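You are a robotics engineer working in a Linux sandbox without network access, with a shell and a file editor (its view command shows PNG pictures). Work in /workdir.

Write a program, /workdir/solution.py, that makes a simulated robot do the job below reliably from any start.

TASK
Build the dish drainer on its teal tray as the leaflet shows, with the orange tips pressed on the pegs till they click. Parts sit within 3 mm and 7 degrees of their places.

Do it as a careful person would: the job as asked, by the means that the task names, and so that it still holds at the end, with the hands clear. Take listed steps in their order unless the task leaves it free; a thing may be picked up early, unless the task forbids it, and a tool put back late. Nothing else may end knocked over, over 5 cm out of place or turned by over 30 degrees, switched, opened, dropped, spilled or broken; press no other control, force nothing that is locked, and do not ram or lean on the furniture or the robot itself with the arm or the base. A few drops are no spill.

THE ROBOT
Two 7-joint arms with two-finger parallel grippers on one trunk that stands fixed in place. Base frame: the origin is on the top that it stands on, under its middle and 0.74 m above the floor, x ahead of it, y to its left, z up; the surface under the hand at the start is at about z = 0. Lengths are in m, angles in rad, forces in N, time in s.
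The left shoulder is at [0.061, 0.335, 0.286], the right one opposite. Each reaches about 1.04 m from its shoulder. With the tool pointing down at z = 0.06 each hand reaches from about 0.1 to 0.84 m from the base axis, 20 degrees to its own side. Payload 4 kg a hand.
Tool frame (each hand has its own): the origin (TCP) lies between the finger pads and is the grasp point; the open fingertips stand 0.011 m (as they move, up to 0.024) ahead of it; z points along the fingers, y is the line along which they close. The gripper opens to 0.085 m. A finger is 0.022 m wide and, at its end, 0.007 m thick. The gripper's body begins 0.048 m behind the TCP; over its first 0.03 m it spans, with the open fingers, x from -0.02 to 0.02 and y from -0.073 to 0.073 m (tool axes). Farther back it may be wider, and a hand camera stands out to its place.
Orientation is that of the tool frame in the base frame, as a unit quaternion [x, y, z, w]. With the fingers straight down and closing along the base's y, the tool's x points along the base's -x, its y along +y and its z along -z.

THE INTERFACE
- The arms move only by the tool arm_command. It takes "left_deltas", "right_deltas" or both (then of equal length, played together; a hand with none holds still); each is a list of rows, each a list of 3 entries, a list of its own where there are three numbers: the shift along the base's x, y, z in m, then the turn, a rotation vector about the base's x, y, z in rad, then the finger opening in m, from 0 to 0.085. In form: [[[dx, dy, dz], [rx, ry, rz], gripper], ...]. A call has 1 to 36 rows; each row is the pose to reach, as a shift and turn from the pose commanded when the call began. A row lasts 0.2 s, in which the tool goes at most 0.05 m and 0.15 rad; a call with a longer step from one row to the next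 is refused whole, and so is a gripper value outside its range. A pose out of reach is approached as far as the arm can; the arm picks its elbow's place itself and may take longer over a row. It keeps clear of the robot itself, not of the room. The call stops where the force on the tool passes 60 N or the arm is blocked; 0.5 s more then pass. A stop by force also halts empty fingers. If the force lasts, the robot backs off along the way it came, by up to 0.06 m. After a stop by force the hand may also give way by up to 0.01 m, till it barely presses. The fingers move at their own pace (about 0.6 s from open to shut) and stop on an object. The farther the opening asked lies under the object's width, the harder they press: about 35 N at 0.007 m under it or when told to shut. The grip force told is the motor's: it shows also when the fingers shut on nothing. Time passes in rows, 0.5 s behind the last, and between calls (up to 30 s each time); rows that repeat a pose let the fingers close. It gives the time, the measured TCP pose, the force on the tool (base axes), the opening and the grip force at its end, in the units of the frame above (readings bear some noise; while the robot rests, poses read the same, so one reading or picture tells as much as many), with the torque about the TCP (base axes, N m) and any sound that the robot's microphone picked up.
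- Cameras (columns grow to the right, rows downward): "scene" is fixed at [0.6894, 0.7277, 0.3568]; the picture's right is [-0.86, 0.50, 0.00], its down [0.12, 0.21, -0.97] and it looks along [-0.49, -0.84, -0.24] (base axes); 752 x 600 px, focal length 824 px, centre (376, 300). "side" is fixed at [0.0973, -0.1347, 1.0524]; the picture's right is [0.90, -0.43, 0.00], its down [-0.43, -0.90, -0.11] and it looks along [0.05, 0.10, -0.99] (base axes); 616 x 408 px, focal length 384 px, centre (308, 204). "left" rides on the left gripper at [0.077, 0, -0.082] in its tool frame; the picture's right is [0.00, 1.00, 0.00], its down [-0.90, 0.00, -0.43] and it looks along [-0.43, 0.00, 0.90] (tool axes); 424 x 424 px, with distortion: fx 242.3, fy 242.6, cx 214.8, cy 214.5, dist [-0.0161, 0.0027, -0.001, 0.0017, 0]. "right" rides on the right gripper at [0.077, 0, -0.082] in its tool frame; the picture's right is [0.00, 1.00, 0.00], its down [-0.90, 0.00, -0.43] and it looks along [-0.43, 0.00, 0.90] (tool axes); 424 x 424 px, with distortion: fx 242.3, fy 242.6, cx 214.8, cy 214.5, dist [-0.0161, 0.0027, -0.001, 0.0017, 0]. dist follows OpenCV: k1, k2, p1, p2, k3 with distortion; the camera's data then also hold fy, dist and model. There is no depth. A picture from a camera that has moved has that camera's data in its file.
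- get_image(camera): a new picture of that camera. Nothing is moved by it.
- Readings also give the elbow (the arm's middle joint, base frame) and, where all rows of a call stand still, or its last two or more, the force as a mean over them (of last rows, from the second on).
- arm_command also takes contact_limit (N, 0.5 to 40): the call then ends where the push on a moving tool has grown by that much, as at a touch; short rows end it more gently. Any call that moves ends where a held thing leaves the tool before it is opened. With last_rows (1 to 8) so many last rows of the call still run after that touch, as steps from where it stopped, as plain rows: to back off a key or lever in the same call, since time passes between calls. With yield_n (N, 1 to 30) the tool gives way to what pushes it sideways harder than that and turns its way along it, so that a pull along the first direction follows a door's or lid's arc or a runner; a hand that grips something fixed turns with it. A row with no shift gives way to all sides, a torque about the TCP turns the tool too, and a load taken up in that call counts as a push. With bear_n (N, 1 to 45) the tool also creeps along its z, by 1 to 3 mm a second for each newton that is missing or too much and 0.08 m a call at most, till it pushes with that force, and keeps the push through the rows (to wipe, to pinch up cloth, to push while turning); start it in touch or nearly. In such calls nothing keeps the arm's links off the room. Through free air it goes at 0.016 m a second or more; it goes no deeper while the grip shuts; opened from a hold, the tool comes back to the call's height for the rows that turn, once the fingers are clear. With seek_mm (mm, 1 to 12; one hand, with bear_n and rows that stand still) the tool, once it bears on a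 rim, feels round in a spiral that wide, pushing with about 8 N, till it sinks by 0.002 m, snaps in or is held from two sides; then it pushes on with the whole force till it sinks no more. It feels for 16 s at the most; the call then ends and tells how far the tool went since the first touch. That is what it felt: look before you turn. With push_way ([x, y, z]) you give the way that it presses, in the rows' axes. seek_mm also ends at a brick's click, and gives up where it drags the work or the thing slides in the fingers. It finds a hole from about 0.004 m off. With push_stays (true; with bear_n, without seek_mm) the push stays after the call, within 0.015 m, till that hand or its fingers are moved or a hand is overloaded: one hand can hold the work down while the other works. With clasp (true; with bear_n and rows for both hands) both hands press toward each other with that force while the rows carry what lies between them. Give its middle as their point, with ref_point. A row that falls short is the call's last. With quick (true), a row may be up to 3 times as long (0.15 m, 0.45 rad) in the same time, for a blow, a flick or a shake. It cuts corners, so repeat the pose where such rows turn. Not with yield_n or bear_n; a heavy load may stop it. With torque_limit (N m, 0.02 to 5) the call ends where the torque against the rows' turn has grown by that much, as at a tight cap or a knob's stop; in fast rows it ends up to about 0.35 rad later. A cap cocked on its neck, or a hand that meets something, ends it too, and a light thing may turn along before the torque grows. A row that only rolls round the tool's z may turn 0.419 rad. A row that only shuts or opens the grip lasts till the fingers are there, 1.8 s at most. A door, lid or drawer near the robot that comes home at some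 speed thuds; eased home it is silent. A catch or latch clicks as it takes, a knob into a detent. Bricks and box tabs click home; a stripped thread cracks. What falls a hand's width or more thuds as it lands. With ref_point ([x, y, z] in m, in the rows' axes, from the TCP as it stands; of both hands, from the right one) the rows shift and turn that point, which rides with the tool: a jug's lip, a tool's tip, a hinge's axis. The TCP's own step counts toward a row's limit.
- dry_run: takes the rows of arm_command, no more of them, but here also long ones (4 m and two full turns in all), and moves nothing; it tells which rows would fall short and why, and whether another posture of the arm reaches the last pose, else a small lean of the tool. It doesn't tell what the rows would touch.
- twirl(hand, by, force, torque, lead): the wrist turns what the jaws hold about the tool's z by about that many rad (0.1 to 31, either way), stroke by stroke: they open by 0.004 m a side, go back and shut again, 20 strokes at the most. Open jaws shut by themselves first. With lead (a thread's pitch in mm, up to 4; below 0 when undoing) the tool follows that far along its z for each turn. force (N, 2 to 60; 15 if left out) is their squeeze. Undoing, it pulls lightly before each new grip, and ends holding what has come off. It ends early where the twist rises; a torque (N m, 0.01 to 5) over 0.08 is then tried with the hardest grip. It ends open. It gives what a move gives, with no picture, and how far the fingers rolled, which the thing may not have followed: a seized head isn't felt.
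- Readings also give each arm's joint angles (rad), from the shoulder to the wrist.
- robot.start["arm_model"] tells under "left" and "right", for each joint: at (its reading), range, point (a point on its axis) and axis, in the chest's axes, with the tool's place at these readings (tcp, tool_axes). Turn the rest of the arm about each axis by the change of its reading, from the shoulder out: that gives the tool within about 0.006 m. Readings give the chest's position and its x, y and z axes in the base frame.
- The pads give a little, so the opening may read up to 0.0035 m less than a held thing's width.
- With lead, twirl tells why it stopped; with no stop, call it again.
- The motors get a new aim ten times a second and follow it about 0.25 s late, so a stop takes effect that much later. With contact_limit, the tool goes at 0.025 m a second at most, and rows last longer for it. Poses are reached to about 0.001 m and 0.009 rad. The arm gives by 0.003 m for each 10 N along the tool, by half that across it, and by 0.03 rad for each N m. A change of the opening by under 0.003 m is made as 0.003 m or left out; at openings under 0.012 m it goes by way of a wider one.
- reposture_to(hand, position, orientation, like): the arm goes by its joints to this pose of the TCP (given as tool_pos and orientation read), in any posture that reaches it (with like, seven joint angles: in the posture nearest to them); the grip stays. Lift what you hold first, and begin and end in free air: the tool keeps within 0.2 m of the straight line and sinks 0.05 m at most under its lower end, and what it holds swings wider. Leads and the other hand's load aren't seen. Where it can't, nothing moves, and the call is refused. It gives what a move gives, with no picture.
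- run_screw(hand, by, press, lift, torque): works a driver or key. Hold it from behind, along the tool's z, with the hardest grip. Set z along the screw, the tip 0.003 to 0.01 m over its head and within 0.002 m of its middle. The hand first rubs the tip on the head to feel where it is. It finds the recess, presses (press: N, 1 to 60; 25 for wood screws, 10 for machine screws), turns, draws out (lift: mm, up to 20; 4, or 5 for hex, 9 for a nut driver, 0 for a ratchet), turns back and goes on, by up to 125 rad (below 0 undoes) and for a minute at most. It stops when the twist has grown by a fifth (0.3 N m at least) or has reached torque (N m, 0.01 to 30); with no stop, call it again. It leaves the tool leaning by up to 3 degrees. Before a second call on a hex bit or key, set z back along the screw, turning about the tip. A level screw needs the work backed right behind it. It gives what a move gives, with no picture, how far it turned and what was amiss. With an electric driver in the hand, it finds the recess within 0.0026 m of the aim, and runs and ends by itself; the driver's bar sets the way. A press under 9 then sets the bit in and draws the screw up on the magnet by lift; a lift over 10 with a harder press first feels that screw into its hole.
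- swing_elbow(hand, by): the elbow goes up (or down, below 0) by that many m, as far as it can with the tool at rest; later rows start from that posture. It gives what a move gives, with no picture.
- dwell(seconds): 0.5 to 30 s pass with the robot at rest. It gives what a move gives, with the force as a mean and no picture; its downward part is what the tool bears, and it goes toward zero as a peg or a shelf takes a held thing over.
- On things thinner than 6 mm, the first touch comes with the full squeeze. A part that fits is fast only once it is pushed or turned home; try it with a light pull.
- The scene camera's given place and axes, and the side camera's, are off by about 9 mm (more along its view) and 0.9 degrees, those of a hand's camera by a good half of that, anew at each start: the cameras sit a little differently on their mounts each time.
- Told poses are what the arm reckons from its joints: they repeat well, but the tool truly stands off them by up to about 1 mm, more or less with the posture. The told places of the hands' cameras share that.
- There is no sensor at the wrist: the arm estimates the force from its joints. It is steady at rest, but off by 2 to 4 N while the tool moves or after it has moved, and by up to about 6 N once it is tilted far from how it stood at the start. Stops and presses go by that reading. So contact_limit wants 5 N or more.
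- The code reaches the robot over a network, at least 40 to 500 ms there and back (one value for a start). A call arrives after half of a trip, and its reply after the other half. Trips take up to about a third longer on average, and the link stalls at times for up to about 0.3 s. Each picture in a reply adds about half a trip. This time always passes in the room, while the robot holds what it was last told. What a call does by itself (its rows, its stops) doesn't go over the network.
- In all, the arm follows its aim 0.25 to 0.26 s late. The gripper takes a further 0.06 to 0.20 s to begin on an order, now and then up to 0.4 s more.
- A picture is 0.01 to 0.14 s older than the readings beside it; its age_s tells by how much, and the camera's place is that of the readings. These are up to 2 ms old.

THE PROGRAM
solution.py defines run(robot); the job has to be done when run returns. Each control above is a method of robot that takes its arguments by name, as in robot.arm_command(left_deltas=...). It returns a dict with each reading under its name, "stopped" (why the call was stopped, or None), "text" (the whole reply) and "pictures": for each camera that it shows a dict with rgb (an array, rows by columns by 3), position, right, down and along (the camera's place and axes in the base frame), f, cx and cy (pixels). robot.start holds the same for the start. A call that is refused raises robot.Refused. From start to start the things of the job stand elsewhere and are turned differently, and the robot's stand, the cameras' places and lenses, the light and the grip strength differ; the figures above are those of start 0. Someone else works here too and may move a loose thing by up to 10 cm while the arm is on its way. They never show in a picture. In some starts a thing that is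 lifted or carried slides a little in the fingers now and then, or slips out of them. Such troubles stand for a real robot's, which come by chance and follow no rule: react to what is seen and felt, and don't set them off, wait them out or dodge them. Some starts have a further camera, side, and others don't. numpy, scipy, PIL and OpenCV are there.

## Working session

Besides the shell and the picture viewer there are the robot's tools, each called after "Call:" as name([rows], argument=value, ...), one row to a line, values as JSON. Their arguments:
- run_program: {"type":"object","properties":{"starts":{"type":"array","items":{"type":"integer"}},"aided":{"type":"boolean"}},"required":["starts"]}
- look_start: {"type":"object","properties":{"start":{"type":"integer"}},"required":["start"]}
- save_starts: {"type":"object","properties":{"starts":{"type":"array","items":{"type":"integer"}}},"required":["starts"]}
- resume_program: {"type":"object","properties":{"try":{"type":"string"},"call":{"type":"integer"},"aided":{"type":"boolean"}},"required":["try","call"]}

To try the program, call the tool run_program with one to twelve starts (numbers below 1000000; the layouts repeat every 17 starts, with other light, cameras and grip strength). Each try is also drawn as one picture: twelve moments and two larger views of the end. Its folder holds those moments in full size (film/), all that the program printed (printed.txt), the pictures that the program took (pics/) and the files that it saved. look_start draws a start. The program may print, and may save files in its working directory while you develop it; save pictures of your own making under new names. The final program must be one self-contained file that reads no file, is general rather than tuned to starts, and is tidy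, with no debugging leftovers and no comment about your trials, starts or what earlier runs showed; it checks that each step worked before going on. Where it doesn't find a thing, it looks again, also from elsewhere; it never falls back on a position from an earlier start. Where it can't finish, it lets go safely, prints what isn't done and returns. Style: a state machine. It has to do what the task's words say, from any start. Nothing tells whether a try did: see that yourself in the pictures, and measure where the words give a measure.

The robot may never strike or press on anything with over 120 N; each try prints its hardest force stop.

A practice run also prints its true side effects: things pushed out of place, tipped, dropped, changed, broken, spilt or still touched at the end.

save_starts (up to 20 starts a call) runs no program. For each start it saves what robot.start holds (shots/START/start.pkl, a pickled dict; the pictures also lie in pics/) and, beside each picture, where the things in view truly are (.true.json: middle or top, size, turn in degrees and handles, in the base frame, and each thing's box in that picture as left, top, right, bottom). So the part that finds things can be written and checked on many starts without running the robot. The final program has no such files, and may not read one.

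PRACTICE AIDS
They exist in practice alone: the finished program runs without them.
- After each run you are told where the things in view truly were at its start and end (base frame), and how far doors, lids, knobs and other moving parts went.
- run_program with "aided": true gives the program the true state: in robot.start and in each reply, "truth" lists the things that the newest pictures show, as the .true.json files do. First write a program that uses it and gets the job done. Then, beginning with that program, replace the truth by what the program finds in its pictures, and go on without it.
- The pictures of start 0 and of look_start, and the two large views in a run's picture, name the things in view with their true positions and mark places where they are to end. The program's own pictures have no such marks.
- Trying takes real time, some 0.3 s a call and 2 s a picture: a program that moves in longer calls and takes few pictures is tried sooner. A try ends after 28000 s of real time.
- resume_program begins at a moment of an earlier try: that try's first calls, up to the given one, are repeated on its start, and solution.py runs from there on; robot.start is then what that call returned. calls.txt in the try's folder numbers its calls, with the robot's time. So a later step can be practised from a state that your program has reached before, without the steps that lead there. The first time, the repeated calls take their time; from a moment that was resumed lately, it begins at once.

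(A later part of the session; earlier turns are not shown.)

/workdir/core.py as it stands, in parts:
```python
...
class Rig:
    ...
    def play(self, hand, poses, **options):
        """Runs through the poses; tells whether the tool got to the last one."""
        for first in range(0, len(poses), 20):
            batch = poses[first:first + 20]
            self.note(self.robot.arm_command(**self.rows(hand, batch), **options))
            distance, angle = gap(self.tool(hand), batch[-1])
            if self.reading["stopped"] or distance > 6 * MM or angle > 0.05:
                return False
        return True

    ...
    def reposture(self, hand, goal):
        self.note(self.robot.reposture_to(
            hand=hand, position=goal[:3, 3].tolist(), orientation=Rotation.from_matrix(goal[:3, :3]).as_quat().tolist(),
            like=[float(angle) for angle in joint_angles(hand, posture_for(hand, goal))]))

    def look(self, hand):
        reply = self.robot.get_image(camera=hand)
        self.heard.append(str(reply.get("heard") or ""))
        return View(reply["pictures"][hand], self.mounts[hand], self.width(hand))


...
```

View /workdir/runs/034_start242/film.png

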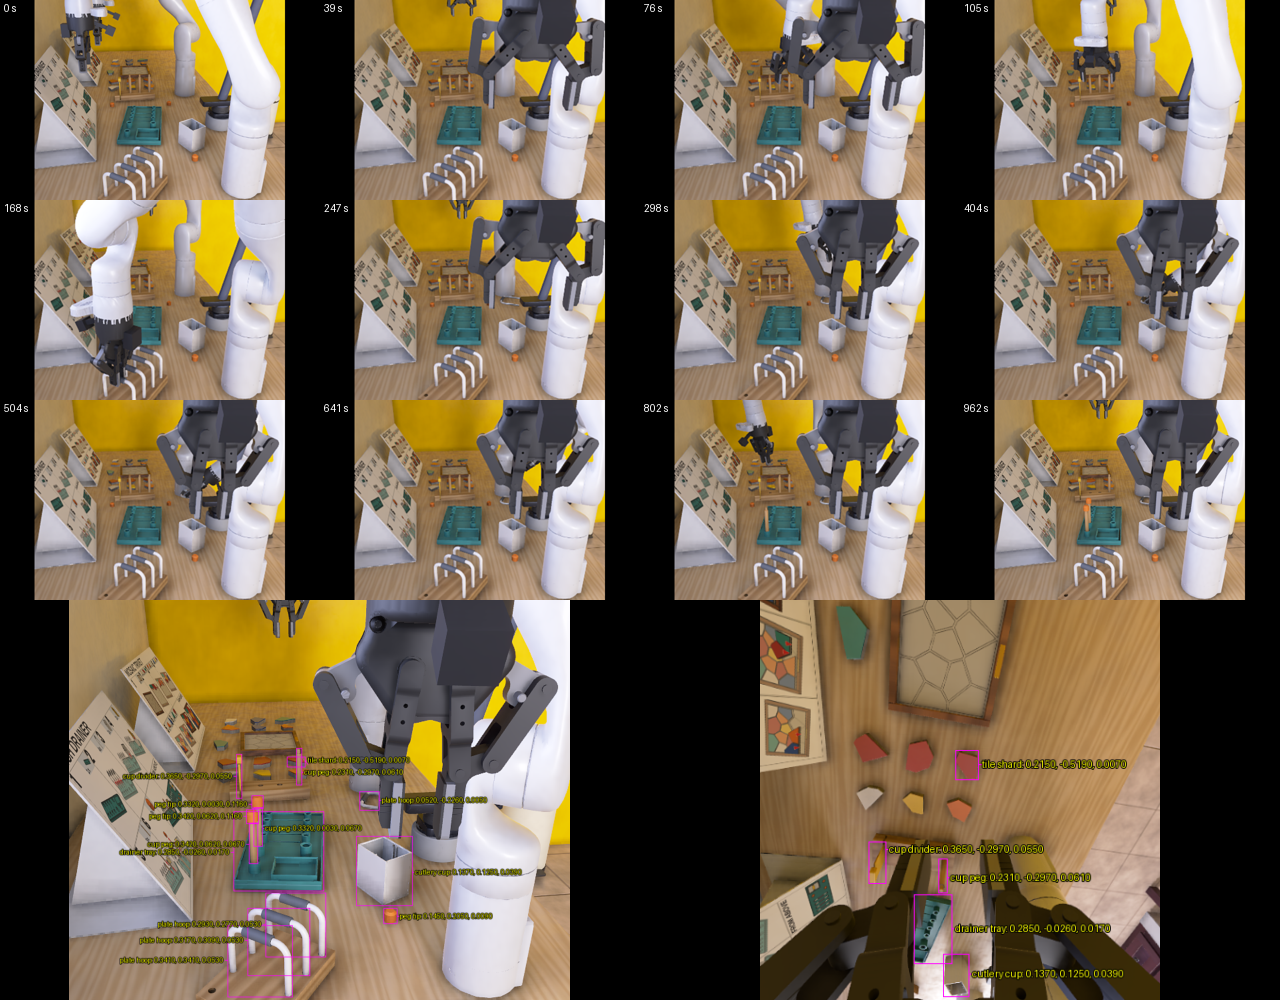

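View /workdir/runs/034_start237/film.png

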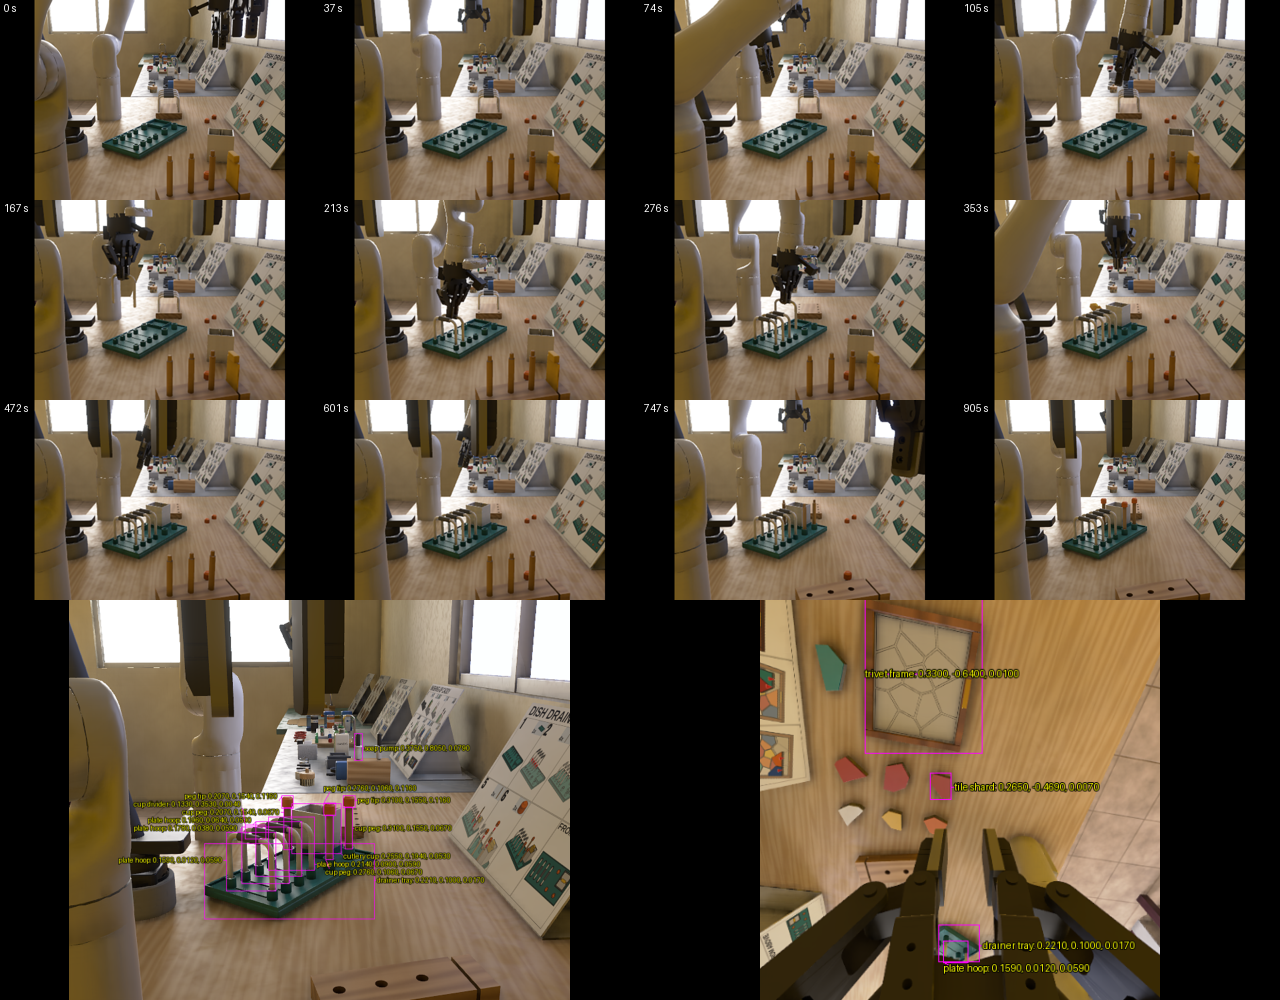

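```bash
cd /workdir; wc -l src/*; cat src/i_job.py
```

```text
    96 src/a_geom.py
   251 src/b_kit.py
   104 src/c_arm.py
   323 src/d_vision.py
   415 src/e_plan.py
    72 src/f_rig.py
   124 src/g_hunt.py
   176 src/h_table.py
   563 src/i_job.py
  2124 total


# ---------------------------------------------------------------- the job

State = enum.Enum("State", "START SURVEY CALIBRATE TAKE_STOCK CHOOSE APPROACH GRASP HAND_OVER CARRY ALIGN INSERT "
                           "PRESS RELEASE CHECK FIND RECOVER SET_DOWN INSPECT LEAVE DONE")
OVER_LEAFLETS = 0.3
SURVEY_SPOTS = ((0.2, 0.36), (0.46, 0.3), (0.27, 0.06))
WANTED = {HOOP_STAND: 1, PEG_STAND: 1, CUP: 1, TIP: 3}
FEELING = [np.eye(4)] + [shift(1.5 * MM * math.cos(a), 1.5 * MM * math.sin(a)) for a in np.radians([0, 180, 60, 240, 120, 300])]
MOST_SETBACKS, MOST_JAMS = 8, 4
TIME_ALLOWED = 3000
DOWN = [0, 0, -1]


class Blocked(Exception):
    """A move had no clear way, or didn't get to its end."""


class Job:
    """The state machine: each state is the method of its name, which returns the next state."""

    def __init__(self, robot):
        self.state = State.START
        self.rig, self.table, self.slots = Rig(robot), Table(), leaflet_slots()
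        self.slot, self.plan, self.failed_plans = self.slots[0], None, []
        self.hold = None  # while a part is in the hand, the tool's pose on it
        self.out = []  # the hands that aren't parked
        self.calibrated, self.views = [], []
        self.surveys, self.inspections, self.tray_just_found = 0, 0, False

    def run(self):
        while self.state is not State.DONE:
            if self.rig.clock > TIME_ALLOWED or self.slot.setbacks > MOST_SETBACKS + 3:
                self.state = State.LEAVE
            try:
                self.state = getattr(self, self.state.name.lower())()
            except (Blocked, self.rig.robot.Refused):
                self.tell("backing off")
                self.slot.setbacks += 1
                self.state = State.DONE if self.state is State.LEAVE else State.RECOVER
        undone = [slot.name for slot in self.slots if not slot.part]
        print("Not done: " + ", ".join(undone) + "." if undone else "The dish drainer is built.")

    def tell(self, setback):
        print(f"{self.slot.name}, {self.state.name.lower()}: {setback}.")

    # ---- moving and looking

    @property
    def tray(self):
        return self.slots[0].part

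    @property
    def holding(self):
        return self.hold is not None

    def carried(self, hand):
        return [self.plan.part] if self.holding and hand == self.plan.hand else []

    def riding(self, hand):
        """Points of the hand and of what it holds, in the tool's frame."""
        points = hand_skin(round(max(self.rig.width(hand), self.rig.openings[hand]) / MM))
        for part in self.carried(hand):
            points = np.r_[points, moved(inverse(self.plan.grasp), part.shape.skin)]
        return points

    def other_arm(self, hand):
        return sum((self.rig.arm(other) for other in self.out if other != hand), Solids())

    def obstacles(self, hand):
        return self.table.solids(*self.carried(hand)) + self.other_arm(hand)

    def travel(self, hand, goal, lowest=CRUISE):
        if hand not in self.out:
            self.out.append(hand)
        rows = route(hand, self.rig.tool(hand), goal, self.riding(hand), self.obstacles(hand), lowest)
        if rows is None or not self.rig.play(hand, rows + [goal]):
            raise Blocked

    def park_all(self, but=None):
        for hand in self.out[::-1]:
            if hand != but:
                self.travel(hand, parking(hand), CRUISE if self.calibrated else OVER_LEAFLETS)
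                self.rig.reposture(hand, parking(hand))
                self.out.remove(hand)

    def rise(self, hand, level=CRUISE):
        self.rig.line(hand, lifted(self.rig.tool(hand), self.riding(hand), level), 0.02)

    def look(self, hand):
        for part in self.carried(hand):
            part.pose = self.rig.tool(hand) @ inverse(self.plan.grasp)
        view = self.rig.look(hand)
        view.hand += self.other_arm(hand)
        return view

    def look_at_tray(self):
        """Pictures by the hands that are out, made to agree on the tray; and whether the tray shows."""
        own, *further = (self.look(hand) for hand in sorted(self.out, key=lambda hand: hand != self.plan.hand))
        if not self.table.confirm(self.tray, [own]):
            return [own, *further], bool(further) and self.table.confirm(self.tray, [own, *further])
        for view in further:
            self.table.register(view, self.tray)
        return [own, *further], True

    def look_round(self, hand, target, distance, slants, count, lowest=CRUISE):
        """Pictures of a point from several sides."""
        self.park_all(but=hand)
        views = []
        for tool in viewpoints(hand, self.rig.tool(hand), self.riding(hand), self.obstacles(hand), target, distance, slants, count, lowest):
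            self.travel(hand, tool, lowest - 0.01)
            views.append(self.look(hand))
            for part in self.carried(hand):
                views[-1].hand += part.shape.solids.at(part.pose)
        return views

    def overview(self, hands):
        """Pictures of the whole table from high up, from other places each time."""
        scatter, views = np.random.default_rng(self.surveys).uniform(-0.06, 0.06, 2) * (self.surveys > 0), []
        self.surveys += 1
        lowest = CRUISE if self.calibrated else OVER_LEAFLETS + 0.01
        for hand in sorted(hands, key=lambda hand: hand not in self.out):
            for x, y in SURVEY_SPOTS + scatter:
                views += self.look_round(hand, (x, y if hand == "left" else -y, 0), 0.48, (0, 10, 20), 1, lowest)
        return views

    def close_views(self, body):
        place = np.r_[body.middle[:2], 0.03]
        hand = self.plan.hand if self.holding else self.nearest_hand(place)
        self.back_off()
        if not self.holding:
            self.rig.openings[hand] = 0.085
        return self.look_round(hand, place, 0.39 if self.holding else 0.29, (10, 22, 34), 4)

    def searching(self, body):
        """Sets of pictures for a lost thing: round where it was, all over the table, and round what resembles it."""
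        views = self.close_views(body)
        yield views
        yield views + self.overview([self.plan.hand] if self.holding else HANDS)
        for hint in body.hints[:3]:
            self.table.move(body, hint)
            yield self.close_views(body)

    def back_off(self):
        for hand in self.out:
            self.rise(hand)

    def nearest_hand(self, place):
        return min(HANDS, key=lambda hand: np.linalg.norm(SHOULDER[hand] - place) - 0.2 * (hand in self.out))

    # ---- the part in work

    def seat(self):
        """The pose that the part is to have."""
        return self.slot.base.part.pose @ self.slot.seat @ self.plan.ending

    def tool_over_seat(self, height):
        """The tool's pose with the part upright, its foot that high over the seat."""
        seat, tray = self.seat(), self.tray.pose
        return frame(seat[:3, 3] + height * seat[:3, 2], (tray @ levelled(inverse(tray) @ seat))[:3, :3]) @ self.plan.grasp

    def height_left(self):
        """How far the held part still is over its seat."""
        return misfit(self.rig.tool(self.plan.hand) @ inverse(self.plan.grasp), self.seat())[1]

    def still_holding(self):
        if self.holding and abs(self.rig.width(self.plan.hand) - self.plan.width) > 4.5 * MM:
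            self.tell("the part is not in the fingers")
            self.plan.part.pose = self.rig.tool(self.plan.hand) @ inverse(self.plan.grasp)
            self.open_jaws(TAKING_PLAY)
        return self.holding

    def open_jaws(self, play):
        self.rig.jaws(self.plan.hand, min(self.plan.width + play, 0.085))
        self.hold = None

    def withdraw(self, plan):
        """Opens a plan's hand and draws it back along its fingers."""
        self.rig.jaws(plan.hand, min(plan.width + LEAVING_PLAY, 0.085))
        self.rig.line(plan.hand, self.rig.tool(plan.hand) @ shift(z=-STAND_OFF), 0.015)

    def held_plans(self, seat):
        plan = self.plan
        return plans_for(plan.part, seat, self.table.solids(plan.part), {plan.hand: 0}, ([plan.grasp], [plan.grip], [0.0]))

    def put_aside(self):
        """Lowers the held part till it touches a free place of the table, and lets go."""
        self.plan = self.plan if self.plan.aside else next(self.held_plans(None), self.plan)
        hand, part = self.plan.hand, self.plan.part
        with contextlib.suppress(Blocked):
            self.park_all(but=hand)
            if self.plan.aside:
                self.travel(hand, lifted(self.plan.ending @ self.plan.grasp, self.riding(hand)))
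        lowest = moved(self.rig.tool(hand), self.riding(hand))[:, 2].min()
        self.rig.line(hand, shift(z=-lowest - 3 * MM) @ self.rig.tool(hand), 0.005, contact_limit=7)
        part.pose = self.rig.tool(hand) @ inverse(self.plan.grasp)
        self.open_jaws(LEAVING_PLAY)
        self.rise(hand)

    def sits_right(self, part, views=None):
        """Whether the pictures, or else new ones, show a part in its seat, as closely as the task asks."""
        if views is None:
            views = self.look_at_tray()[0]
        else:
            self.table.confirm(self.tray, views)
        if not self.table.confirm(part, views):
            return False
        beside, above, lean = misfit(part.pose, part.host.pose @ part.seat)
        return beside < 3 * MM and above < 3 * MM and lean < 7 * DEG

    def lose(self, body):
        self.tell(f"looking for the {body.shape.name}")
        self.slot.setbacks += 1
        self.table.lost = [other for other in self.table.lost if other is not body] + [body]
        return State.FIND

    def spot(self, views):
        """Measures the part that is to be taken; gives the state to go to where it isn't as planned."""
        part = self.plan.part
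        if not self.table.confirm(part, views):
            return self.lose(part)
        if not part.host and self.table.reverse(part, views):
            self.slot.setbacks += 1
            return State.CHOOSE
        return None

    def watch(self):
        """Brings the free hand to where it sees the held part from the side; tells whether it could."""
        hand, part = OTHER[self.plan.hand], self.plan.part
        arm = self.other_arm(hand)
        obstacles = self.table.solids(part) + arm + arm.at(shift(z=-self.height_left()))
        target = moved(part.pose, part.shape.middle[None] / 2)[0]
        tools = viewpoints(hand, self.rig.tool(hand), self.riding(hand), obstacles, target, 0.32, (35, 45, 55), 1,
                           along=self.rig.tool(self.plan.hand)[:3, 1])
        for tool in tools:
            self.travel(hand, tool, CRUISE - 0.01)
        return bool(tools)

    def held_fit(self, views):
        """The held part's fit, and whether it seems to have slid; one view may be deceived in that."""
        part, grip = self.plan.part, self.plan.grip
        expected = self.rig.tool(self.plan.hand) @ inverse(self.hold)
        firm, slid = (fit(part.shape, expected, views, self.table.solids(part).grown(MM), grip.play(sliding),
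                          expected @ grip.pinch(self.hold)) for sliding in (False, True))
        distance, angle = gap(slid.pose, firm.pose)
        gain = (slid.evidence - firm.evidence) / max(slid.evidence, 1) * (distance > 1.5 * MM or angle > 6 * DEG)
        return slid if gain > (0.04 if len(views) > 1 else 0.25) else firm, gain > 0.04

    def sight(self):
        """Measures the held part and its seat; gives the state to go to where that fails.

        In any doubt the other hand comes and adds its view.
        """
        part, base, tool = self.plan.part, self.slot.base.part, self.rig.tool(self.plan.hand)
        if not self.still_holding():
            return self.lose(part)
        views, tray_shows = self.look_at_tray()
        base_shows = tray_shows if base is self.tray else self.table.confirm(base, views)
        found, has_slid = self.held_fit(views)
        doubt = has_slid or found.quality < SEEN[part.shape] + 0.05 or not base_shows or self.plan.jams or -tool[2, 2] < 0.75
        if doubt and len(self.out) == 1 and self.watch():
            return self.sight()
        if not (tray_shows or base_shows) and not self.tray_just_found:
            return self.lose(self.tray)
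        if base is not self.tray and not base_shows:
            self.slot.base.part = None
            self.lose(base)
            return State.SET_DOWN
        if found.quality < SEEN[part.shape] - 0.05:
            raise Blocked
        part.pose, self.plan.grasp = found.pose, inverse(found.pose) @ tool
        slid, turned = gap(self.plan.grasp, self.hold)
        if slid > 3 * MM or turned > 3 * DEG:
            self.tell("the part has slid in the fingers")
            self.hold = self.plan.grip.settled(self.plan.grasp)
            return self.replan()
        return None

    def replan(self):
        """Sees whether a part that slid in the fingers can still be set in, and turned which way."""
        plans = list(self.held_plans(self.slot.base.part.pose @ self.slot.seat))
        if not plans:
            return State.SET_DOWN
        if any(np.allclose(plan.ending, self.plan.ending) for plan in plans):
            return None
        self.plan.ending = plans[0].ending
        return State.CARRY

    def best_plan(self, part):
        """The best untried way for a part to its seat: straight there, by way of the table, or from hand to hand."""
        seat, obstacles = self.slot.base.part.pose @ self.slot.seat, self.table.solids(part)
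        extra = 0 if self.plan and part is self.plan.part else 20
        hand_costs = {hand: extra + 0.4 * (hand not in self.out) for hand in HANDS}

        def untried(plans):
            return (plan for plan in plans if not any(plan.resembles(other) for other in self.failed_plans))

        plans = list(itertools.islice(untried(plans_for(part, seat, obstacles, hand_costs)), 1))
        if not part.host and (not plans or plans[0].cost > extra + 5):
            plans.append(way_round(part, seat, obstacles, untried(plans_for(part, None, obstacles, hand_costs))))
            if part.shape is not TIP:
                plans.append(way_across(part, seat, obstacles, untried(pickings(part, obstacles, hand_costs))))
        return min(filter(None, plans), key=lambda plan: plan.cost, default=None)

    # ---- the states

    def start(self):
        for hand in HANDS:
            self.rise(hand, OVER_LEAFLETS + 0.05)
        for hand in HANDS:
            self.rig.reposture(hand, parking(hand))
        self.out = []
        return State.SURVEY

    def survey(self):
        """Finds the tray, and the leaflets that the hands have to keep clear of."""
        if self.surveys > 3:
            return State.LEAVE
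        self.table, self.calibrated = Table(), []
        self.views = self.overview(HANDS)
        self.slots[0].part = next(iter(self.table.discover(TRAY, self.views, 1)), None)
        self.table.discover_leaflets(self.views)
        return State.CALIBRATE if self.tray and (self.table.having(LEAFLET) or self.surveys > 1) else State.SURVEY

    def calibrate(self):
        """Finds how each hand's camera truly sits, from pictures of the tray."""
        hand = next(hand for hand in HANDS[::-1] if hand not in self.calibrated)
        views = self.look_round(hand, self.tray.pose[:3, 3], 0.3, (10, 28), 5)
        found = views and calibrate(TRAY, self.tray.pose, views)
        if not found or found.quality < 0.62:
            self.rig.mounts[hand].error = np.zeros(7)
            return State.SURVEY
        self.table.move(self.tray, found.pose)
        self.views += views
        self.calibrated.append(hand)
        return State.TAKE_STOCK if len(self.calibrated) == len(HANDS) else State.CALIBRATE

    def take_stock(self):
        """Finds the parts, in the pictures at hand or else in new ones."""
        views, self.views, complete = self.views or self.overview(HANDS), [], True
        for leaflet in self.table.having(LEAFLET):
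            self.table.confirm(leaflet, views)
        for shape, count in WANTED.items():
            unknown = count - len(self.table.having(shape))
            if unknown > 0:
                complete &= len(self.table.discover(shape, views, unknown)) == unknown
        return State.CHOOSE if complete or self.surveys > 2 else State.TAKE_STOCK

    def choose(self):
        """Takes the leaflet's next step, and picks the part, the hand and the grasp for it."""
        open_slots = [slot for slot in self.slots[1:] if not slot.part and slot.base.part and slot.setbacks < MOST_SETBACKS]
        if not open_slots:
            return State.INSPECT
        self.slot = open_slots[0]
        parts = [part for part in self.table.known(*(slot.part for slot in self.slots)) if part.shape is self.slot.shape]
        if not parts:
            self.slot.setbacks += 1
            lost = [body for body in self.table.lost if body.shape is self.slot.shape]
            return self.lose(lost[0]) if lost else State.TAKE_STOCK
        plan = min(filter(None, map(self.best_plan, parts)), key=lambda plan: plan.cost, default=None)
        if plan is None:
            self.failed_plans = []
            return self.lose(parts[self.slot.setbacks % len(parts)])
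        self.plan = plan
        return State.APPROACH

    def approach(self):
        """Looks at the part from close by, to see that it is still there and just where."""
        hand, part = self.plan.hand, self.plan.part
        self.park_all(but=hand)
        self.rig.openings[hand] = min(self.plan.width + TAKING_PLAY, 0.085)
        self.travel(hand, lifted(part.pose @ self.plan.grasp @ shift(z=-0.06), self.riding(hand)))
        views = [self.look(hand)]
        if part.host:
            self.table.confirm(part.host, views)
        return self.spot(views) or State.GRASP

    def grasp(self):
        """Goes down to the part, sees it between the fingers, and takes it."""
        hand, part = self.plan.hand, self.plan.part
        goal = part.pose @ self.plan.grasp
        self.rig.line(hand, lifted(goal, self.riding(hand)))
        arrived = self.rig.line(hand, goal, 0.01, contact_limit=12)
        trouble = self.spot([self.look(hand)])
        if trouble:
            return trouble
        if not arrived and gap(self.rig.tool(hand), goal)[0] > 4 * MM:
            raise Blocked
        self.rig.jaws(hand, max(self.plan.width - 10 * MM, 0))
        self.plan.grasp = self.hold = self.plan.grip.settled(inverse(part.pose) @ self.rig.tool(hand))
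        part.host = None
        if self.rig.width(hand) < self.plan.width - 4.5 * MM:
            part.not_at += (moved(part.pose, np.multiply([self.plan.grip.point], MM))[0],)
        if not self.still_holding():
            self.failed_plans.append(self.plan)
            return self.lose(part)
        part.not_at = ()
        self.rig.line(hand, shift(z=0.03) @ self.rig.tool(hand), 0.01)
        return State.CARRY

    def carry(self):
        """Brings the part high over its seat."""
        hand = self.plan.hand
        if not self.still_holding():
            return self.lose(self.plan.part)
        if self.plan.aside or self.plan.jams >= MOST_JAMS or self.slot.setbacks >= MOST_SETBACKS:
            return State.SET_DOWN
        self.park_all(but=hand)
        if self.plan.onward:
            return State.HAND_OVER
        self.travel(hand, lifted(self.tool_over_seat(self.slot.depth + 0.03), self.riding(hand)))
        return self.sight() or State.ALIGN

    def hand_over(self):
        """Holds the part out to the other hand, which sees it, takes it, and goes on with it."""
        giver, taker, part = self.plan, self.plan.onward, self.plan.part
        self.travel(giver.hand, giver.ending @ giver.grasp)
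        part.pose = giver.ending
        self.rig.openings[taker.hand] = min(taker.width + TAKING_PLAY, 0.085)
        self.travel(taker.hand, giver.ending @ taker.grasp @ shift(z=-STAND_OFF))
        try:
            for back in (STAND_OFF / 3, 0):
                found = self.held_fit([self.look(giver.hand), self.look(taker.hand)])[0]
                if not self.still_holding() or found.quality < SEEN[part.shape] - 0.05:
                    raise Blocked
                if not self.rig.line(taker.hand, found.pose @ taker.grasp @ shift(z=-back), 0.01, contact_limit=10):
                    raise Blocked
            self.rig.jaws(taker.hand, max(taker.width - 10 * MM, 0))
            if abs(self.rig.width(taker.hand) - taker.width) > 4.5 * MM:
                raise Blocked
            self.plan, self.hold = taker, taker.grasp
        finally:
            self.withdraw(giver if self.plan is taker else taker)
        return State.CARRY

    def align(self):
        """Lowers the part to just over its seat, correcting by the pictures."""
        hand = self.plan.hand
        for clear in np.array([18, 4, 4, 4]) * MM:
            if not self.rig.line(hand, self.tool_over_seat(self.slot.depth + clear), 0.01, contact_limit=10):
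                raise Blocked
            trouble = self.sight()
            if trouble:
                return trouble
            beside = misfit(self.plan.part.pose, self.seat())[0]
            if clear < 5 * MM and beside < 0.7 * MM:
                break
        if beside > 2 * MM:
            raise Blocked
        return State.INSERT

    def insert(self):
        """Lowers the part into its seat; where it meets the rim instead, it feels for the opening."""
        hand, depth = self.plan.hand, self.slot.depth
        firmly_held = self.plan.grip.firm
        self.rig.heard.clear()
        for offset in FEELING[:1] if firmly_held else FEELING:
            mouth, inside, home = (offset @ self.tool_over_seat(height) for height in (depth + 3 * MM, depth - 6 * MM, -5 * MM))
            rows = straight(self.rig.tool(hand), mouth, 2 * MM) + straight(mouth, inside, 2 * MM) + straight(inside, home, 4 * MM)
            self.rig.play(hand, rows, contact_limit=7)
            if firmly_held and self.still_holding() and not self.is_home():
                self.rig.play(hand, [self.rig.tool(hand)] * 5, bear_n=10, seek_mm=4, push_way=DOWN)
            if not self.still_holding() or self.height_left() < -4 * MM:
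                break
            if self.height_left() < depth - 4 * MM:
                return State.PRESS
        raise Blocked

    def press(self):
        """Presses the part home, a tip till it clicks."""
        hand, part = self.plan.hand, self.plan.part
        for force in (25, 35) if part.shape is TIP else (12,):
            if not self.is_home():
                self.rig.play(hand, [self.rig.tool(hand)] * 5, bear_n=force, push_way=DOWN)
                self.rig.unload(hand)
        if self.still_holding() and self.is_home():
            part.host, part.seat = self.slot.base.part, self.slot.seat @ self.plan.ending
            if part.shape is TIP or self.plan.grip.firm or self.sits_right(part):
                return State.RELEASE
            part.host = None
        raise Blocked

    def is_home(self):
        if self.plan.part.shape is TIP:
            return "snap" in "".join(self.rig.heard)
        return self.height_left() < self.slot.depth / 3

    def release(self):
        hand = self.plan.hand
        self.rig.unload(hand)
        self.open_jaws(LEAVING_PLAY)
        self.rig.line(hand, lifted(shift(z=0.04) @ self.rig.tool(hand), self.riding(hand)), 0.015)
        return State.CHECK

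    def check(self):
        """Sees that the part stayed in its seat."""
        part = self.plan.part
        if not self.sits_right(part) and not self.sits_right(part, self.close_views(part)):
            return self.lose(part)
        self.slot.part, self.failed_plans, self.tray_just_found = part, [], False
        return State.CHOOSE

    def find(self):
        """Looks for the thing that was lost last."""
        table, body = self.table, self.table.lost[-1]
        seats = [slot.base.part.pose @ slot.seat for slot in self.slots[1:] if slot.shape is body.shape and slot.base.part]
        seats += [stand.pose @ seat for stand in table.bodies for shape, seat in STOCK.get(stand.shape, ()) if shape is body.shape]
        for views in self.searching(body):
            host = body.host
            in_place = host and (table.confirm(host, views) or table.rediscover(host, views)) and table.confirm(body, views)
            if in_place or table.rediscover(body, views, seats):
                table.lost.pop()
                self.tray_just_found |= body is self.tray
                break
        if self.tray in table.lost:
            return State.LEAVE
        return State.CARRY if self.holding else State.CHOOSE

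    def recover(self):
        """Backs off after a move that failed."""
        had_part, has_part = self.holding, self.still_holding()
        self.back_off()
        if len(self.calibrated) < len(HANDS):
            return State.START
        if has_part:
            self.plan.jams, self.tray_just_found = self.plan.jams + 1, False
            return State.FIND if self.tray in self.table.lost else State.CARRY
        if had_part:
            self.slot.setbacks -= 1
            return self.lose(self.plan.part)
        if self.plan:
            self.failed_plans.append(self.plan)
        return State.CHOOSE

    def set_down(self):
        """Lets go of a part that can't be set in as it is held."""
        self.put_aside()
        self.slot.setbacks += 1
        return State.CHOOSE

    def inspect(self):
        """Looks at the whole drainer from two sides; what has left its seat is done again."""
        self.inspections += 1
        middle = self.tray.pose[:3, 3] + [0, 0, 0.05]
        views = self.look_round(self.nearest_hand(middle), middle, 0.33, (15, 30), 2)
        for slot in self.slots[1:]:
            part = slot.part
            if part and not self.sits_right(part, views) and not self.sits_right(part, self.close_views(part)):
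                self.slot, slot.part = slot, None
                if self.inspections < 3:
                    return self.lose(part)
        return State.LEAVE

    def leave(self):
        if self.still_holding():
            self.put_aside()
        self.park_all()
        return State.DONE


def run(robot):
    Job(robot).run()
```

```bash
cd /workdir; awk '{printf "%s %s %s | ", $1,$2,$4} NR%6==0 {print ""}' runs/034_start242/calls.txt | sed 's/arm_command/cmd/g; s/reposture_to/rep/g; s/get_image/img/g' | head -60; cat runs/034_start242/printed.txt | head -20
```

```text
1 2.1 cmd | 2 4.2 cmd | 3 13.5 rep | 4 23.1 rep | 5 25.7 cmd | 6 26.1 img | 
7 29.6 cmd | 8 29.9 img | 9 33.4 cmd | 10 33.7 img | 11 38.7 cmd | 12 40.0 rep | 
13 42.7 cmd | 14 43.0 img | 15 46.5 cmd | 16 46.8 img | 17 50.2 cmd | 18 50.6 img | 
19 63.3 cmd | 20 63.7 img | 21 67.6 cmd | 22 67.9 img | 23 71.2 cmd | 24 71.5 img | 
25 76.0 cmd | 26 76.3 img | 27 80.5 cmd | 28 80.9 img | 29 87.1 cmd | 30 92.0 cmd | 
31 93.0 cmd | 32 98.5 rep | 33 103.4 cmd | 34 104.7 cmd | 35 105.0 img | 36 109.4 cmd | 
37 109.8 img | 38 113.3 cmd | 39 113.6 img | 40 117.2 cmd | 41 117.6 img | 42 121.6 cmd | 
43 122.0 img | 44 157.5 cmd | 45 159.6 cmd | 46 159.9 img | 47 162.1 cmd | 48 165.5 cmd | 
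49 165.8 img | 50 167.8 cmd | 51 169.4 cmd | 52 174.3 cmd | 53 175.9 cmd | 54 177.4 cmd | 
55 178.6 cmd | 56 179.8 cmd | 57 183.2 cmd | 58 183.6 img | 59 188.4 cmd | 60 188.8 img | 
61 192.8 cmd | 62 193.1 img | 63 197.2 cmd | 64 197.5 img | 65 229.3 cmd | 66 231.4 cmd | 
67 233.1 rep | 68 235.9 cmd | 69 247.2 cmd | 70 257.4 cmd | 71 258.5 rep | 72 263.9 cmd | 
73 266.9 cmd | 74 267.3 img | 75 268.8 cmd | 76 275.5 cmd | 77 275.8 img | 78 277.5 cmd | 
79 278.8 cmd | 80 280.4 cmd | 81 282.8 cmd | 82 287.8 cmd | 83 290.8 cmd | 84 292.2 rep | 
85 297.8 cmd | 86 298.1 img | 87 301.4 cmd | 88 301.8 img | 89 305.4 cmd | 90 305.7 img | 
91 308.6 cmd | 92 308.9 img | 93 342.9 cmd | 94 343.2 img | 95 345.1 cmd | 96 353.3 cmd | 
97 353.6 img | 98 355.5 cmd | 99 357.2 cmd | 100 360.6 cmd | 101 362.9 cmd | 102 365.2 cmd | 
103 367.9 cmd | 104 374.9 cmd | 105 377.7 cmd | 106 379.6 cmd | 107 382.0 cmd | 108 395.4 cmd | 
109 395.8 img | 110 397.6 cmd | 111 404.1 cmd | 112 404.4 img | 113 406.5 cmd | 114 408.2 cmd | 
115 411.7 cmd | 116 414.1 cmd | 117 416.7 cmd | 118 419.2 cmd | 119 426.0 cmd | 120 428.9 cmd | 
121 430.4 cmd | 122 432.8 cmd | 123 445.7 cmd | 124 446.1 img | 125 447.9 cmd | 126 454.4 cmd | 
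127 454.7 img | 128 456.5 cmd | 129 458.1 cmd | 130 461.8 cmd | 131 464.5 cmd | 132 467.1 cmd | 
133 472.1 cmd | 134 475.3 cmd | 135 476.8 cmd | 136 479.2 cmd | 137 492.0 cmd | 138 492.3 img | 
139 494.2 cmd | 140 500.7 cmd | 141 501.1 img | 142 502.9 cmd | 143 504.5 cmd | 144 508.1 cmd | 
145 510.8 cmd | 146 513.6 cmd | 147 516.4 cmd | 148 523.2 cmd | 149 526.1 cmd | 150 527.7 cmd | 
151 530.2 cmd | 152 544.3 cmd | 153 544.7 img | 154 546.5 cmd | 155 553.1 cmd | 156 553.5 img | 
157 555.5 cmd | 158 557.1 cmd | 159 560.6 cmd | 160 563.1 cmd | 161 565.6 cmd | 162 570.7 cmd | 
163 573.8 cmd | 164 575.3 cmd | 165 577.8 cmd | 166 590.0 cmd | 167 590.3 img | 168 592.1 cmd | 
169 598.6 cmd | 170 599.0 img | 171 601.0 cmd | 172 602.6 cmd | 173 606.5 cmd | 174 609.2 cmd | 
175 611.9 cmd | 176 614.4 cmd | 177 621.2 cmd | 178 624.3 cmd | 179 625.8 cmd | 180 628.2 cmd | 
181 641.2 cmd | 182 641.5 img | 183 643.3 cmd | 184 649.8 cmd | 185 650.2 img | 186 652.4 cmd | 
187 654.0 cmd | 188 657.5 cmd | 189 660.0 cmd | 190 662.5 cmd | 191 669.0 cmd | 192 671.8 cmd | 
193 673.8 cmd | 194 676.3 cmd | 195 679.2 cmd | 196 681.2 cmd | 197 683.9 cmd | 198 686.0 cmd | 
199 688.2 cmd | 200 690.5 cmd | 201 693.4 cmd | 202 696.0 cmd | 203 703.3 cmd | 204 708.5 cmd | 
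205 713.6 cmd | 206 718.8 cmd | 207 723.8 cmd | 208 729.1 cmd | 209 735.3 cmd | 210 741.7 cmd | 
211 748.2 cmd | 212 759.9 cmd | 213 761.5 cmd | 214 761.9 img | 215 763.7 cmd | 216 767.4 cmd | 
217 767.7 img | 218 769.6 cmd | 219 771.3 cmd | 220 775.8 cmd | 221 776.1 img | 222 781.3 cmd | 
223 781.6 img | 224 783.9 cmd | 225 784.2 img | 226 786.1 cmd | 227 786.5 img | 228 790.2 cmd | 
229 790.5 img | 230 792.6 cmd | 231 794.4 cmd | 232 794.8 img | 233 801.5 cmd | 234 804.2 cmd | 
235 804.6 img | 236 806.4 cmd | 237 810.0 cmd | 238 810.4 img | 239 812.1 cmd | 240 813.7 cmd | 
241 817.6 cmd | 242 817.9 img | 243 823.1 cmd | 244 823.5 img | 245 825.7 cmd | 246 826.0 img | 
247 828.0 cmd | 248 828.3 img | 249 830.2 cmd | 250 830.5 img | 251 834.4 cmd | 252 834.8 img | 
253 836.7 cmd | 254 838.6 cmd | 255 838.9 img | 256 850.9 cmd | 257 851.2 img | 258 856.3 cmd | 
259 862.8 cmd | 260 863.1 img | 261 868.2 cmd | 262 869.9 cmd | 263 873.7 cmd | 264 874.1 img | 
265 876.2 cmd | 266 876.6 img | 267 878.8 cmd | 268 879.2 img | 269 882.4 cmd | 270 884.2 cmd | 
271 885.5 cmd | 272 886.7 cmd | 273 888.7 cmd | 274 890.4 cmd | 275 890.7 img | 276 898.8 cmd | 
277 899.1 img | 278 903.7 cmd | 279 910.2 cmd | 280 910.6 img | 281 915.7 cmd | 282 917.4 cmd | 
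283 921.0 cmd | 284 921.4 img | 285 923.6 cmd | 286 923.9 img | 287 926.2 cmd | 288 926.5 img | 
289 929.9 cmd | 290 931.8 cmd | 291 933.0 cmd | 292 934.4 cmd | 293 936.3 cmd | 294 937.9 cmd | 
295 938.2 img | 296 941.2 cmd | 297 941.5 img | 298 946.4 cmd | 299 946.8 img | 300 954.6 cmd | 
301 955.7 cmd | 302 962.0 rep | hoop 1, carry: backing off.
hoop 1, recover: the part is not in the fingers.
hoop 1, recover: looking for the hoop.
hoop 1, approach: backing off.
hoop 1, approach: backing off.
hoop 1, carry: the part is not in the fingers.
hoop 1, carry: looking for the hoop.
hoop 1, hand_over: backing off.
hoop 1, hand_over: backing off.
hoop 1, hand_over: backing off.
hoop 1, hand_over: backing off.
hoop 2, hand_over: backing off.
hoop 2, hand_over: backing off.
hoop 2, hand_over: backing off.
hoop 2, hand_over: backing off.
hoop 2, hand_over: backing off.
hoop 2, hand_over: backing off.
hoop 2, hand_over: backing off.
hoop 3, hand_over: backing off.
hoop 3, hand_over: backing off.
```

```bash
cd /workdir; cat src/c_arm.py src/f_rig.py
```

```text
# ---------------------------------------------------------------- the arms

SHOULDER = {"left": np.array([0.06, 0.33, 0.286]), "right": np.array([0.06, -0.33, 0.286])}
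UPPER_ARM, FOREARM, WRIST_TO_TOOL = 0.4208, 0.3143, 0.3095
# Postures keep the elbow on top: azimuth, shoulder, elbow, forearm roll, wrist bend, wrist roll.
POSTURE_LOW = np.array([-2.6, -0.7, 0.45, -1.8, 0.35, -2.7])
POSTURE_HIGH = np.array([2.6, 1.6, 2.47, 1.8, 1.9, 2.7])
CAMERA_ON_TOOL = shift(0.077, 0, -0.082) @ turn("y", -25.4 * DEG) @ turn("z", 90 * DEG)


def posture_for(hand, tool):
    """Inverse kinematics for one tool pose or a stack of them."""
    wrist = tool[..., :3, 3] - WRIST_TO_TOOL * tool[..., :3, 2] - SHOULDER[hand]
    span = np.linalg.norm(wrist, axis=-1)
    cosine = (span ** 2 - UPPER_ARM ** 2 - FOREARM ** 2) / (2 * UPPER_ARM * FOREARM)
    elbow = np.arccos(np.clip(cosine, -1, 1))
    azimuth = np.arctan2(wrist[..., 1], wrist[..., 0])
    shoulder = np.arccos(wrist[..., 2] / span) - np.arctan2(
        FOREARM * np.sin(elbow), UPPER_ARM + FOREARM * np.cos(elbow))
    m = turn("y", -shoulder - elbow) @ turn("z", -azimuth) @ tool @ turn("z", math.pi)
    return np.stack([azimuth, shoulder, elbow, np.arctan2(m[..., 1, 2], m[..., 0, 2]),
                     np.arccos(np.clip(m[..., 2, 2], -1, 1)), np.arctan2(m[..., 2, 1], -m[..., 2, 0])], -1)


def tool_for(hand, posture):
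    """Forward kinematics for one posture or a stack of them."""
    azimuth, shoulder, elbow, roll, bend, wrist = np.moveaxis(posture, -1, 0)
    return (shift(*SHOULDER[hand]) @ turn("z", azimuth) @ turn("y", shoulder) @ shift(z=UPPER_ARM)
            @ turn("y", elbow) @ shift(z=FOREARM) @ turn("z", roll) @ turn("y", bend)
            @ turn("z", wrist + math.pi) @ shift(z=WRIST_TO_TOOL))


def forearm(hand, tool):
    """Points along the forearm's axis for a tool pose."""
    azimuth, shoulder, elbow = posture_for(hand, tool)[:3]
    link = shift(*SHOULDER[hand]) @ turn("z", azimuth) @ turn("y", shoulder) @ shift(z=UPPER_ARM) @ turn("y", elbow)
    return moved(link, np.outer(np.linspace(0, FOREARM, 8), [0, 0, 1]))


def joint_room(hand, tool):
    """How far (rad) the tightest joint stays from its limit; below 0 is out of reach."""
    posture = posture_for(hand, tool)
    return np.minimum(posture - POSTURE_LOW, POSTURE_HIGH - posture).min(-1)


def joint_angles(hand, posture):
    """The seven joint readings that belong to a posture."""
    side = 1 if hand == "left" else -1
    azimuth, shoulder, elbow, roll, bend, wrist = posture
    return [-side * azimuth, shoulder, 0.0, elbow, side * roll, bend, side * wrist]


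def straight(start, end, stride=0.04, swing=0.13):
    """Row poses along the straight line from start to end."""
    distance, angle = gap(end, start)
    count = max(1, math.ceil(max(distance / stride, angle / swing)))
    return list(nudged(start, np.outer(np.arange(1, count + 1) / count, difference(end, start))))


def sweep(hand, start, end):
    """Row poses from start to end that change the posture evenly, and so stay in reach."""
    first, last = posture_for(hand, start), posture_for(hand, end)
    share = np.linspace(0, 1, 41)
    fine = tool_for(hand, first + np.outer(share, last - first))
    lengths = np.linalg.norm(np.diff(fine[:, :3, 3], axis=0), axis=1)
    angles = Rotation.from_matrix(fine[1:, :3, :3] @ np.swapaxes(fine[:-1, :3, :3], 1, 2)).magnitude()
    rows = np.r_[0, np.cumsum(np.maximum(lengths / 0.04, angles / 0.135) + 1e-9)]
    share = np.interp(np.linspace(0, rows[-1], math.ceil(rows[-1]) + 1)[1:], rows, share)
    return list(tool_for(hand, first + np.outer(share, last - first)))


FINGER_HALF = 11 * MM


def fingertip(width):
    """How far the fingertips stand ahead of the tool's origin at an opening."""
    return math.sqrt(0.057 ** 2 - (width / 2 - 0.0054) ** 2) - 0.0323


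@functools.lru_cache(maxsize=None)
def hand_solids(opening_mm):
    """Fingers, palm, camera and wrist in the tool's frame."""
    hand = Shape("hand", DARK)
    face, end = opening_mm / 2, fingertip(opening_mm * MM) / MM
    curl = 0.8 * (1 - opening_mm / 85)
    inner, outer = (face + 7.7, end - 44.5), (face + 25.7, end - 51)
    knuckle = (30.6 + 31.7 * math.cos(curl - 0.12), -83.5 + 31.7 * math.sin(curl - 0.12))
    links = [((face + 3.7, end - 3.7), (face + 3.7, end - 38), 11, 3.7),
             ((face + 9, end - 23), (face + 10, end - 45), 11, 4),
             (inner, outer, 13.5, 6.5), ((13.2, -77.5), inner, 19.5, 6.5),
             (knuckle, outer, 13.5, 6), ((30.6, -83.5), knuckle, 13.5, 7)]
    for side in (-1, 1):
        for (y0, z0), (y1, z1), wide, thick in links:
            pose = shift(0, side * (y0 + y1) / 2, (z0 + z1) / 2) @ turn("x", math.atan2(side * (y0 - y1), z1 - z0))
            hand.solid(pose, (wide, thick, math.hypot(y1 - y0, z1 - z0) / 2 + thick))
    hand.block((-30, -38, -90), (30, 38, -64))
    hand.rod((0, 0, -90), (0, 0, -355), 46)
    hand.block((-75, -25, -130), (-30, 25, -80))
    hand.block((40, -45, -185), (75, 45, -145))
    return hand.solids


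CAMERA_SOLIDS = Solids(CAMERA_ON_TOOL @ shift(z=-0.012), (0.017, 0.017, 0.017), [False])


# ---------------------------------------------------------------- the robot

class Rig:
    """The robot's controls and readings, in terms of poses."""

    def __init__(self, robot):
        self.robot, self.reading, self.heard = robot, robot.start, []
        self.mounts = {hand: Mount() for hand in HANDS}
        self.openings = dict.fromkeys(HANDS, 0.085)

    def note(self, reply):
        self.reading = reply
        self.heard.append(str(reply.get("heard") or ""))

    @property
    def clock(self):
        return self.reading["clock"]

    def tool(self, hand):
        return frame(self.reading[f"{hand}_tool_pos"], Rotation.from_quat(self.reading[f"{hand}_orientation"]).as_matrix())

    def width(self, hand):
        return self.reading[f"{hand}_width"]

    def force(self, hand):
        return np.array(self.reading[f"{hand}_force"])

    def arm(self, hand):
        """The solids of an arm as it stands, with its hand."""
        tool, elbow, links = self.tool(hand), np.array(self.reading[f"{hand}_elbow"]), Shape("arm", PALE)
        for joint in (SHOULDER[hand], tool[:3, 3] - WRIST_TO_TOOL * tool[:3, 2]):
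            links.rod(joint / MM, elbow / MM, 50, outline=False)
        return links.solids + (hand_solids(round(max(self.width(hand), 0) / MM)) + CAMERA_SOLIDS).at(tool)

    def rows(self, hand, poses):
        steps = [difference(pose, self.tool(hand)) for pose in poses]
        return {f"{hand}_deltas": [[step[:3].tolist(), step[3:].tolist(), float(self.openings[hand])] for step in steps]}

    def play(self, hand, poses, **options):
        """Runs through the poses; tells whether the tool got to the last one."""
        for first in range(0, len(poses), 20):
            batch = poses[first:first + 20]
            self.note(self.robot.arm_command(**self.rows(hand, batch), **options))
            distance, angle = gap(self.tool(hand), batch[-1])
            if self.reading["stopped"] or distance > 6 * MM or angle > 0.05:
                return False
        return True

    def line(self, hand, goal, stride=0.04, **options):
        return self.play(hand, straight(self.tool(hand), goal, stride) + [goal], **options)

    def jaws(self, hand, opening):
        self.openings[hand] = opening
        self.play(hand, [self.tool(hand)] * 2)

    def unload(self, hand):
        """Takes back the push with which the arm bears down."""
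        push = self.force(hand)[2]
        if push > 4:
            self.line(hand, shift(z=0.3 * MM * (push - 2)) @ self.tool(hand))

    def reposture(self, hand, goal):
        self.note(self.robot.reposture_to(
            hand=hand, position=goal[:3, 3].tolist(), orientation=Rotation.from_matrix(goal[:3, :3]).as_quat().tolist(),
            like=[float(angle) for angle in joint_angles(hand, posture_for(hand, goal))]))

    def look(self, hand):
        reply = self.robot.get_image(camera=hand)
        self.heard.append(str(reply.get("heard") or ""))
        return View(reply["pictures"][hand], self.mounts[hand], self.width(hand))
```

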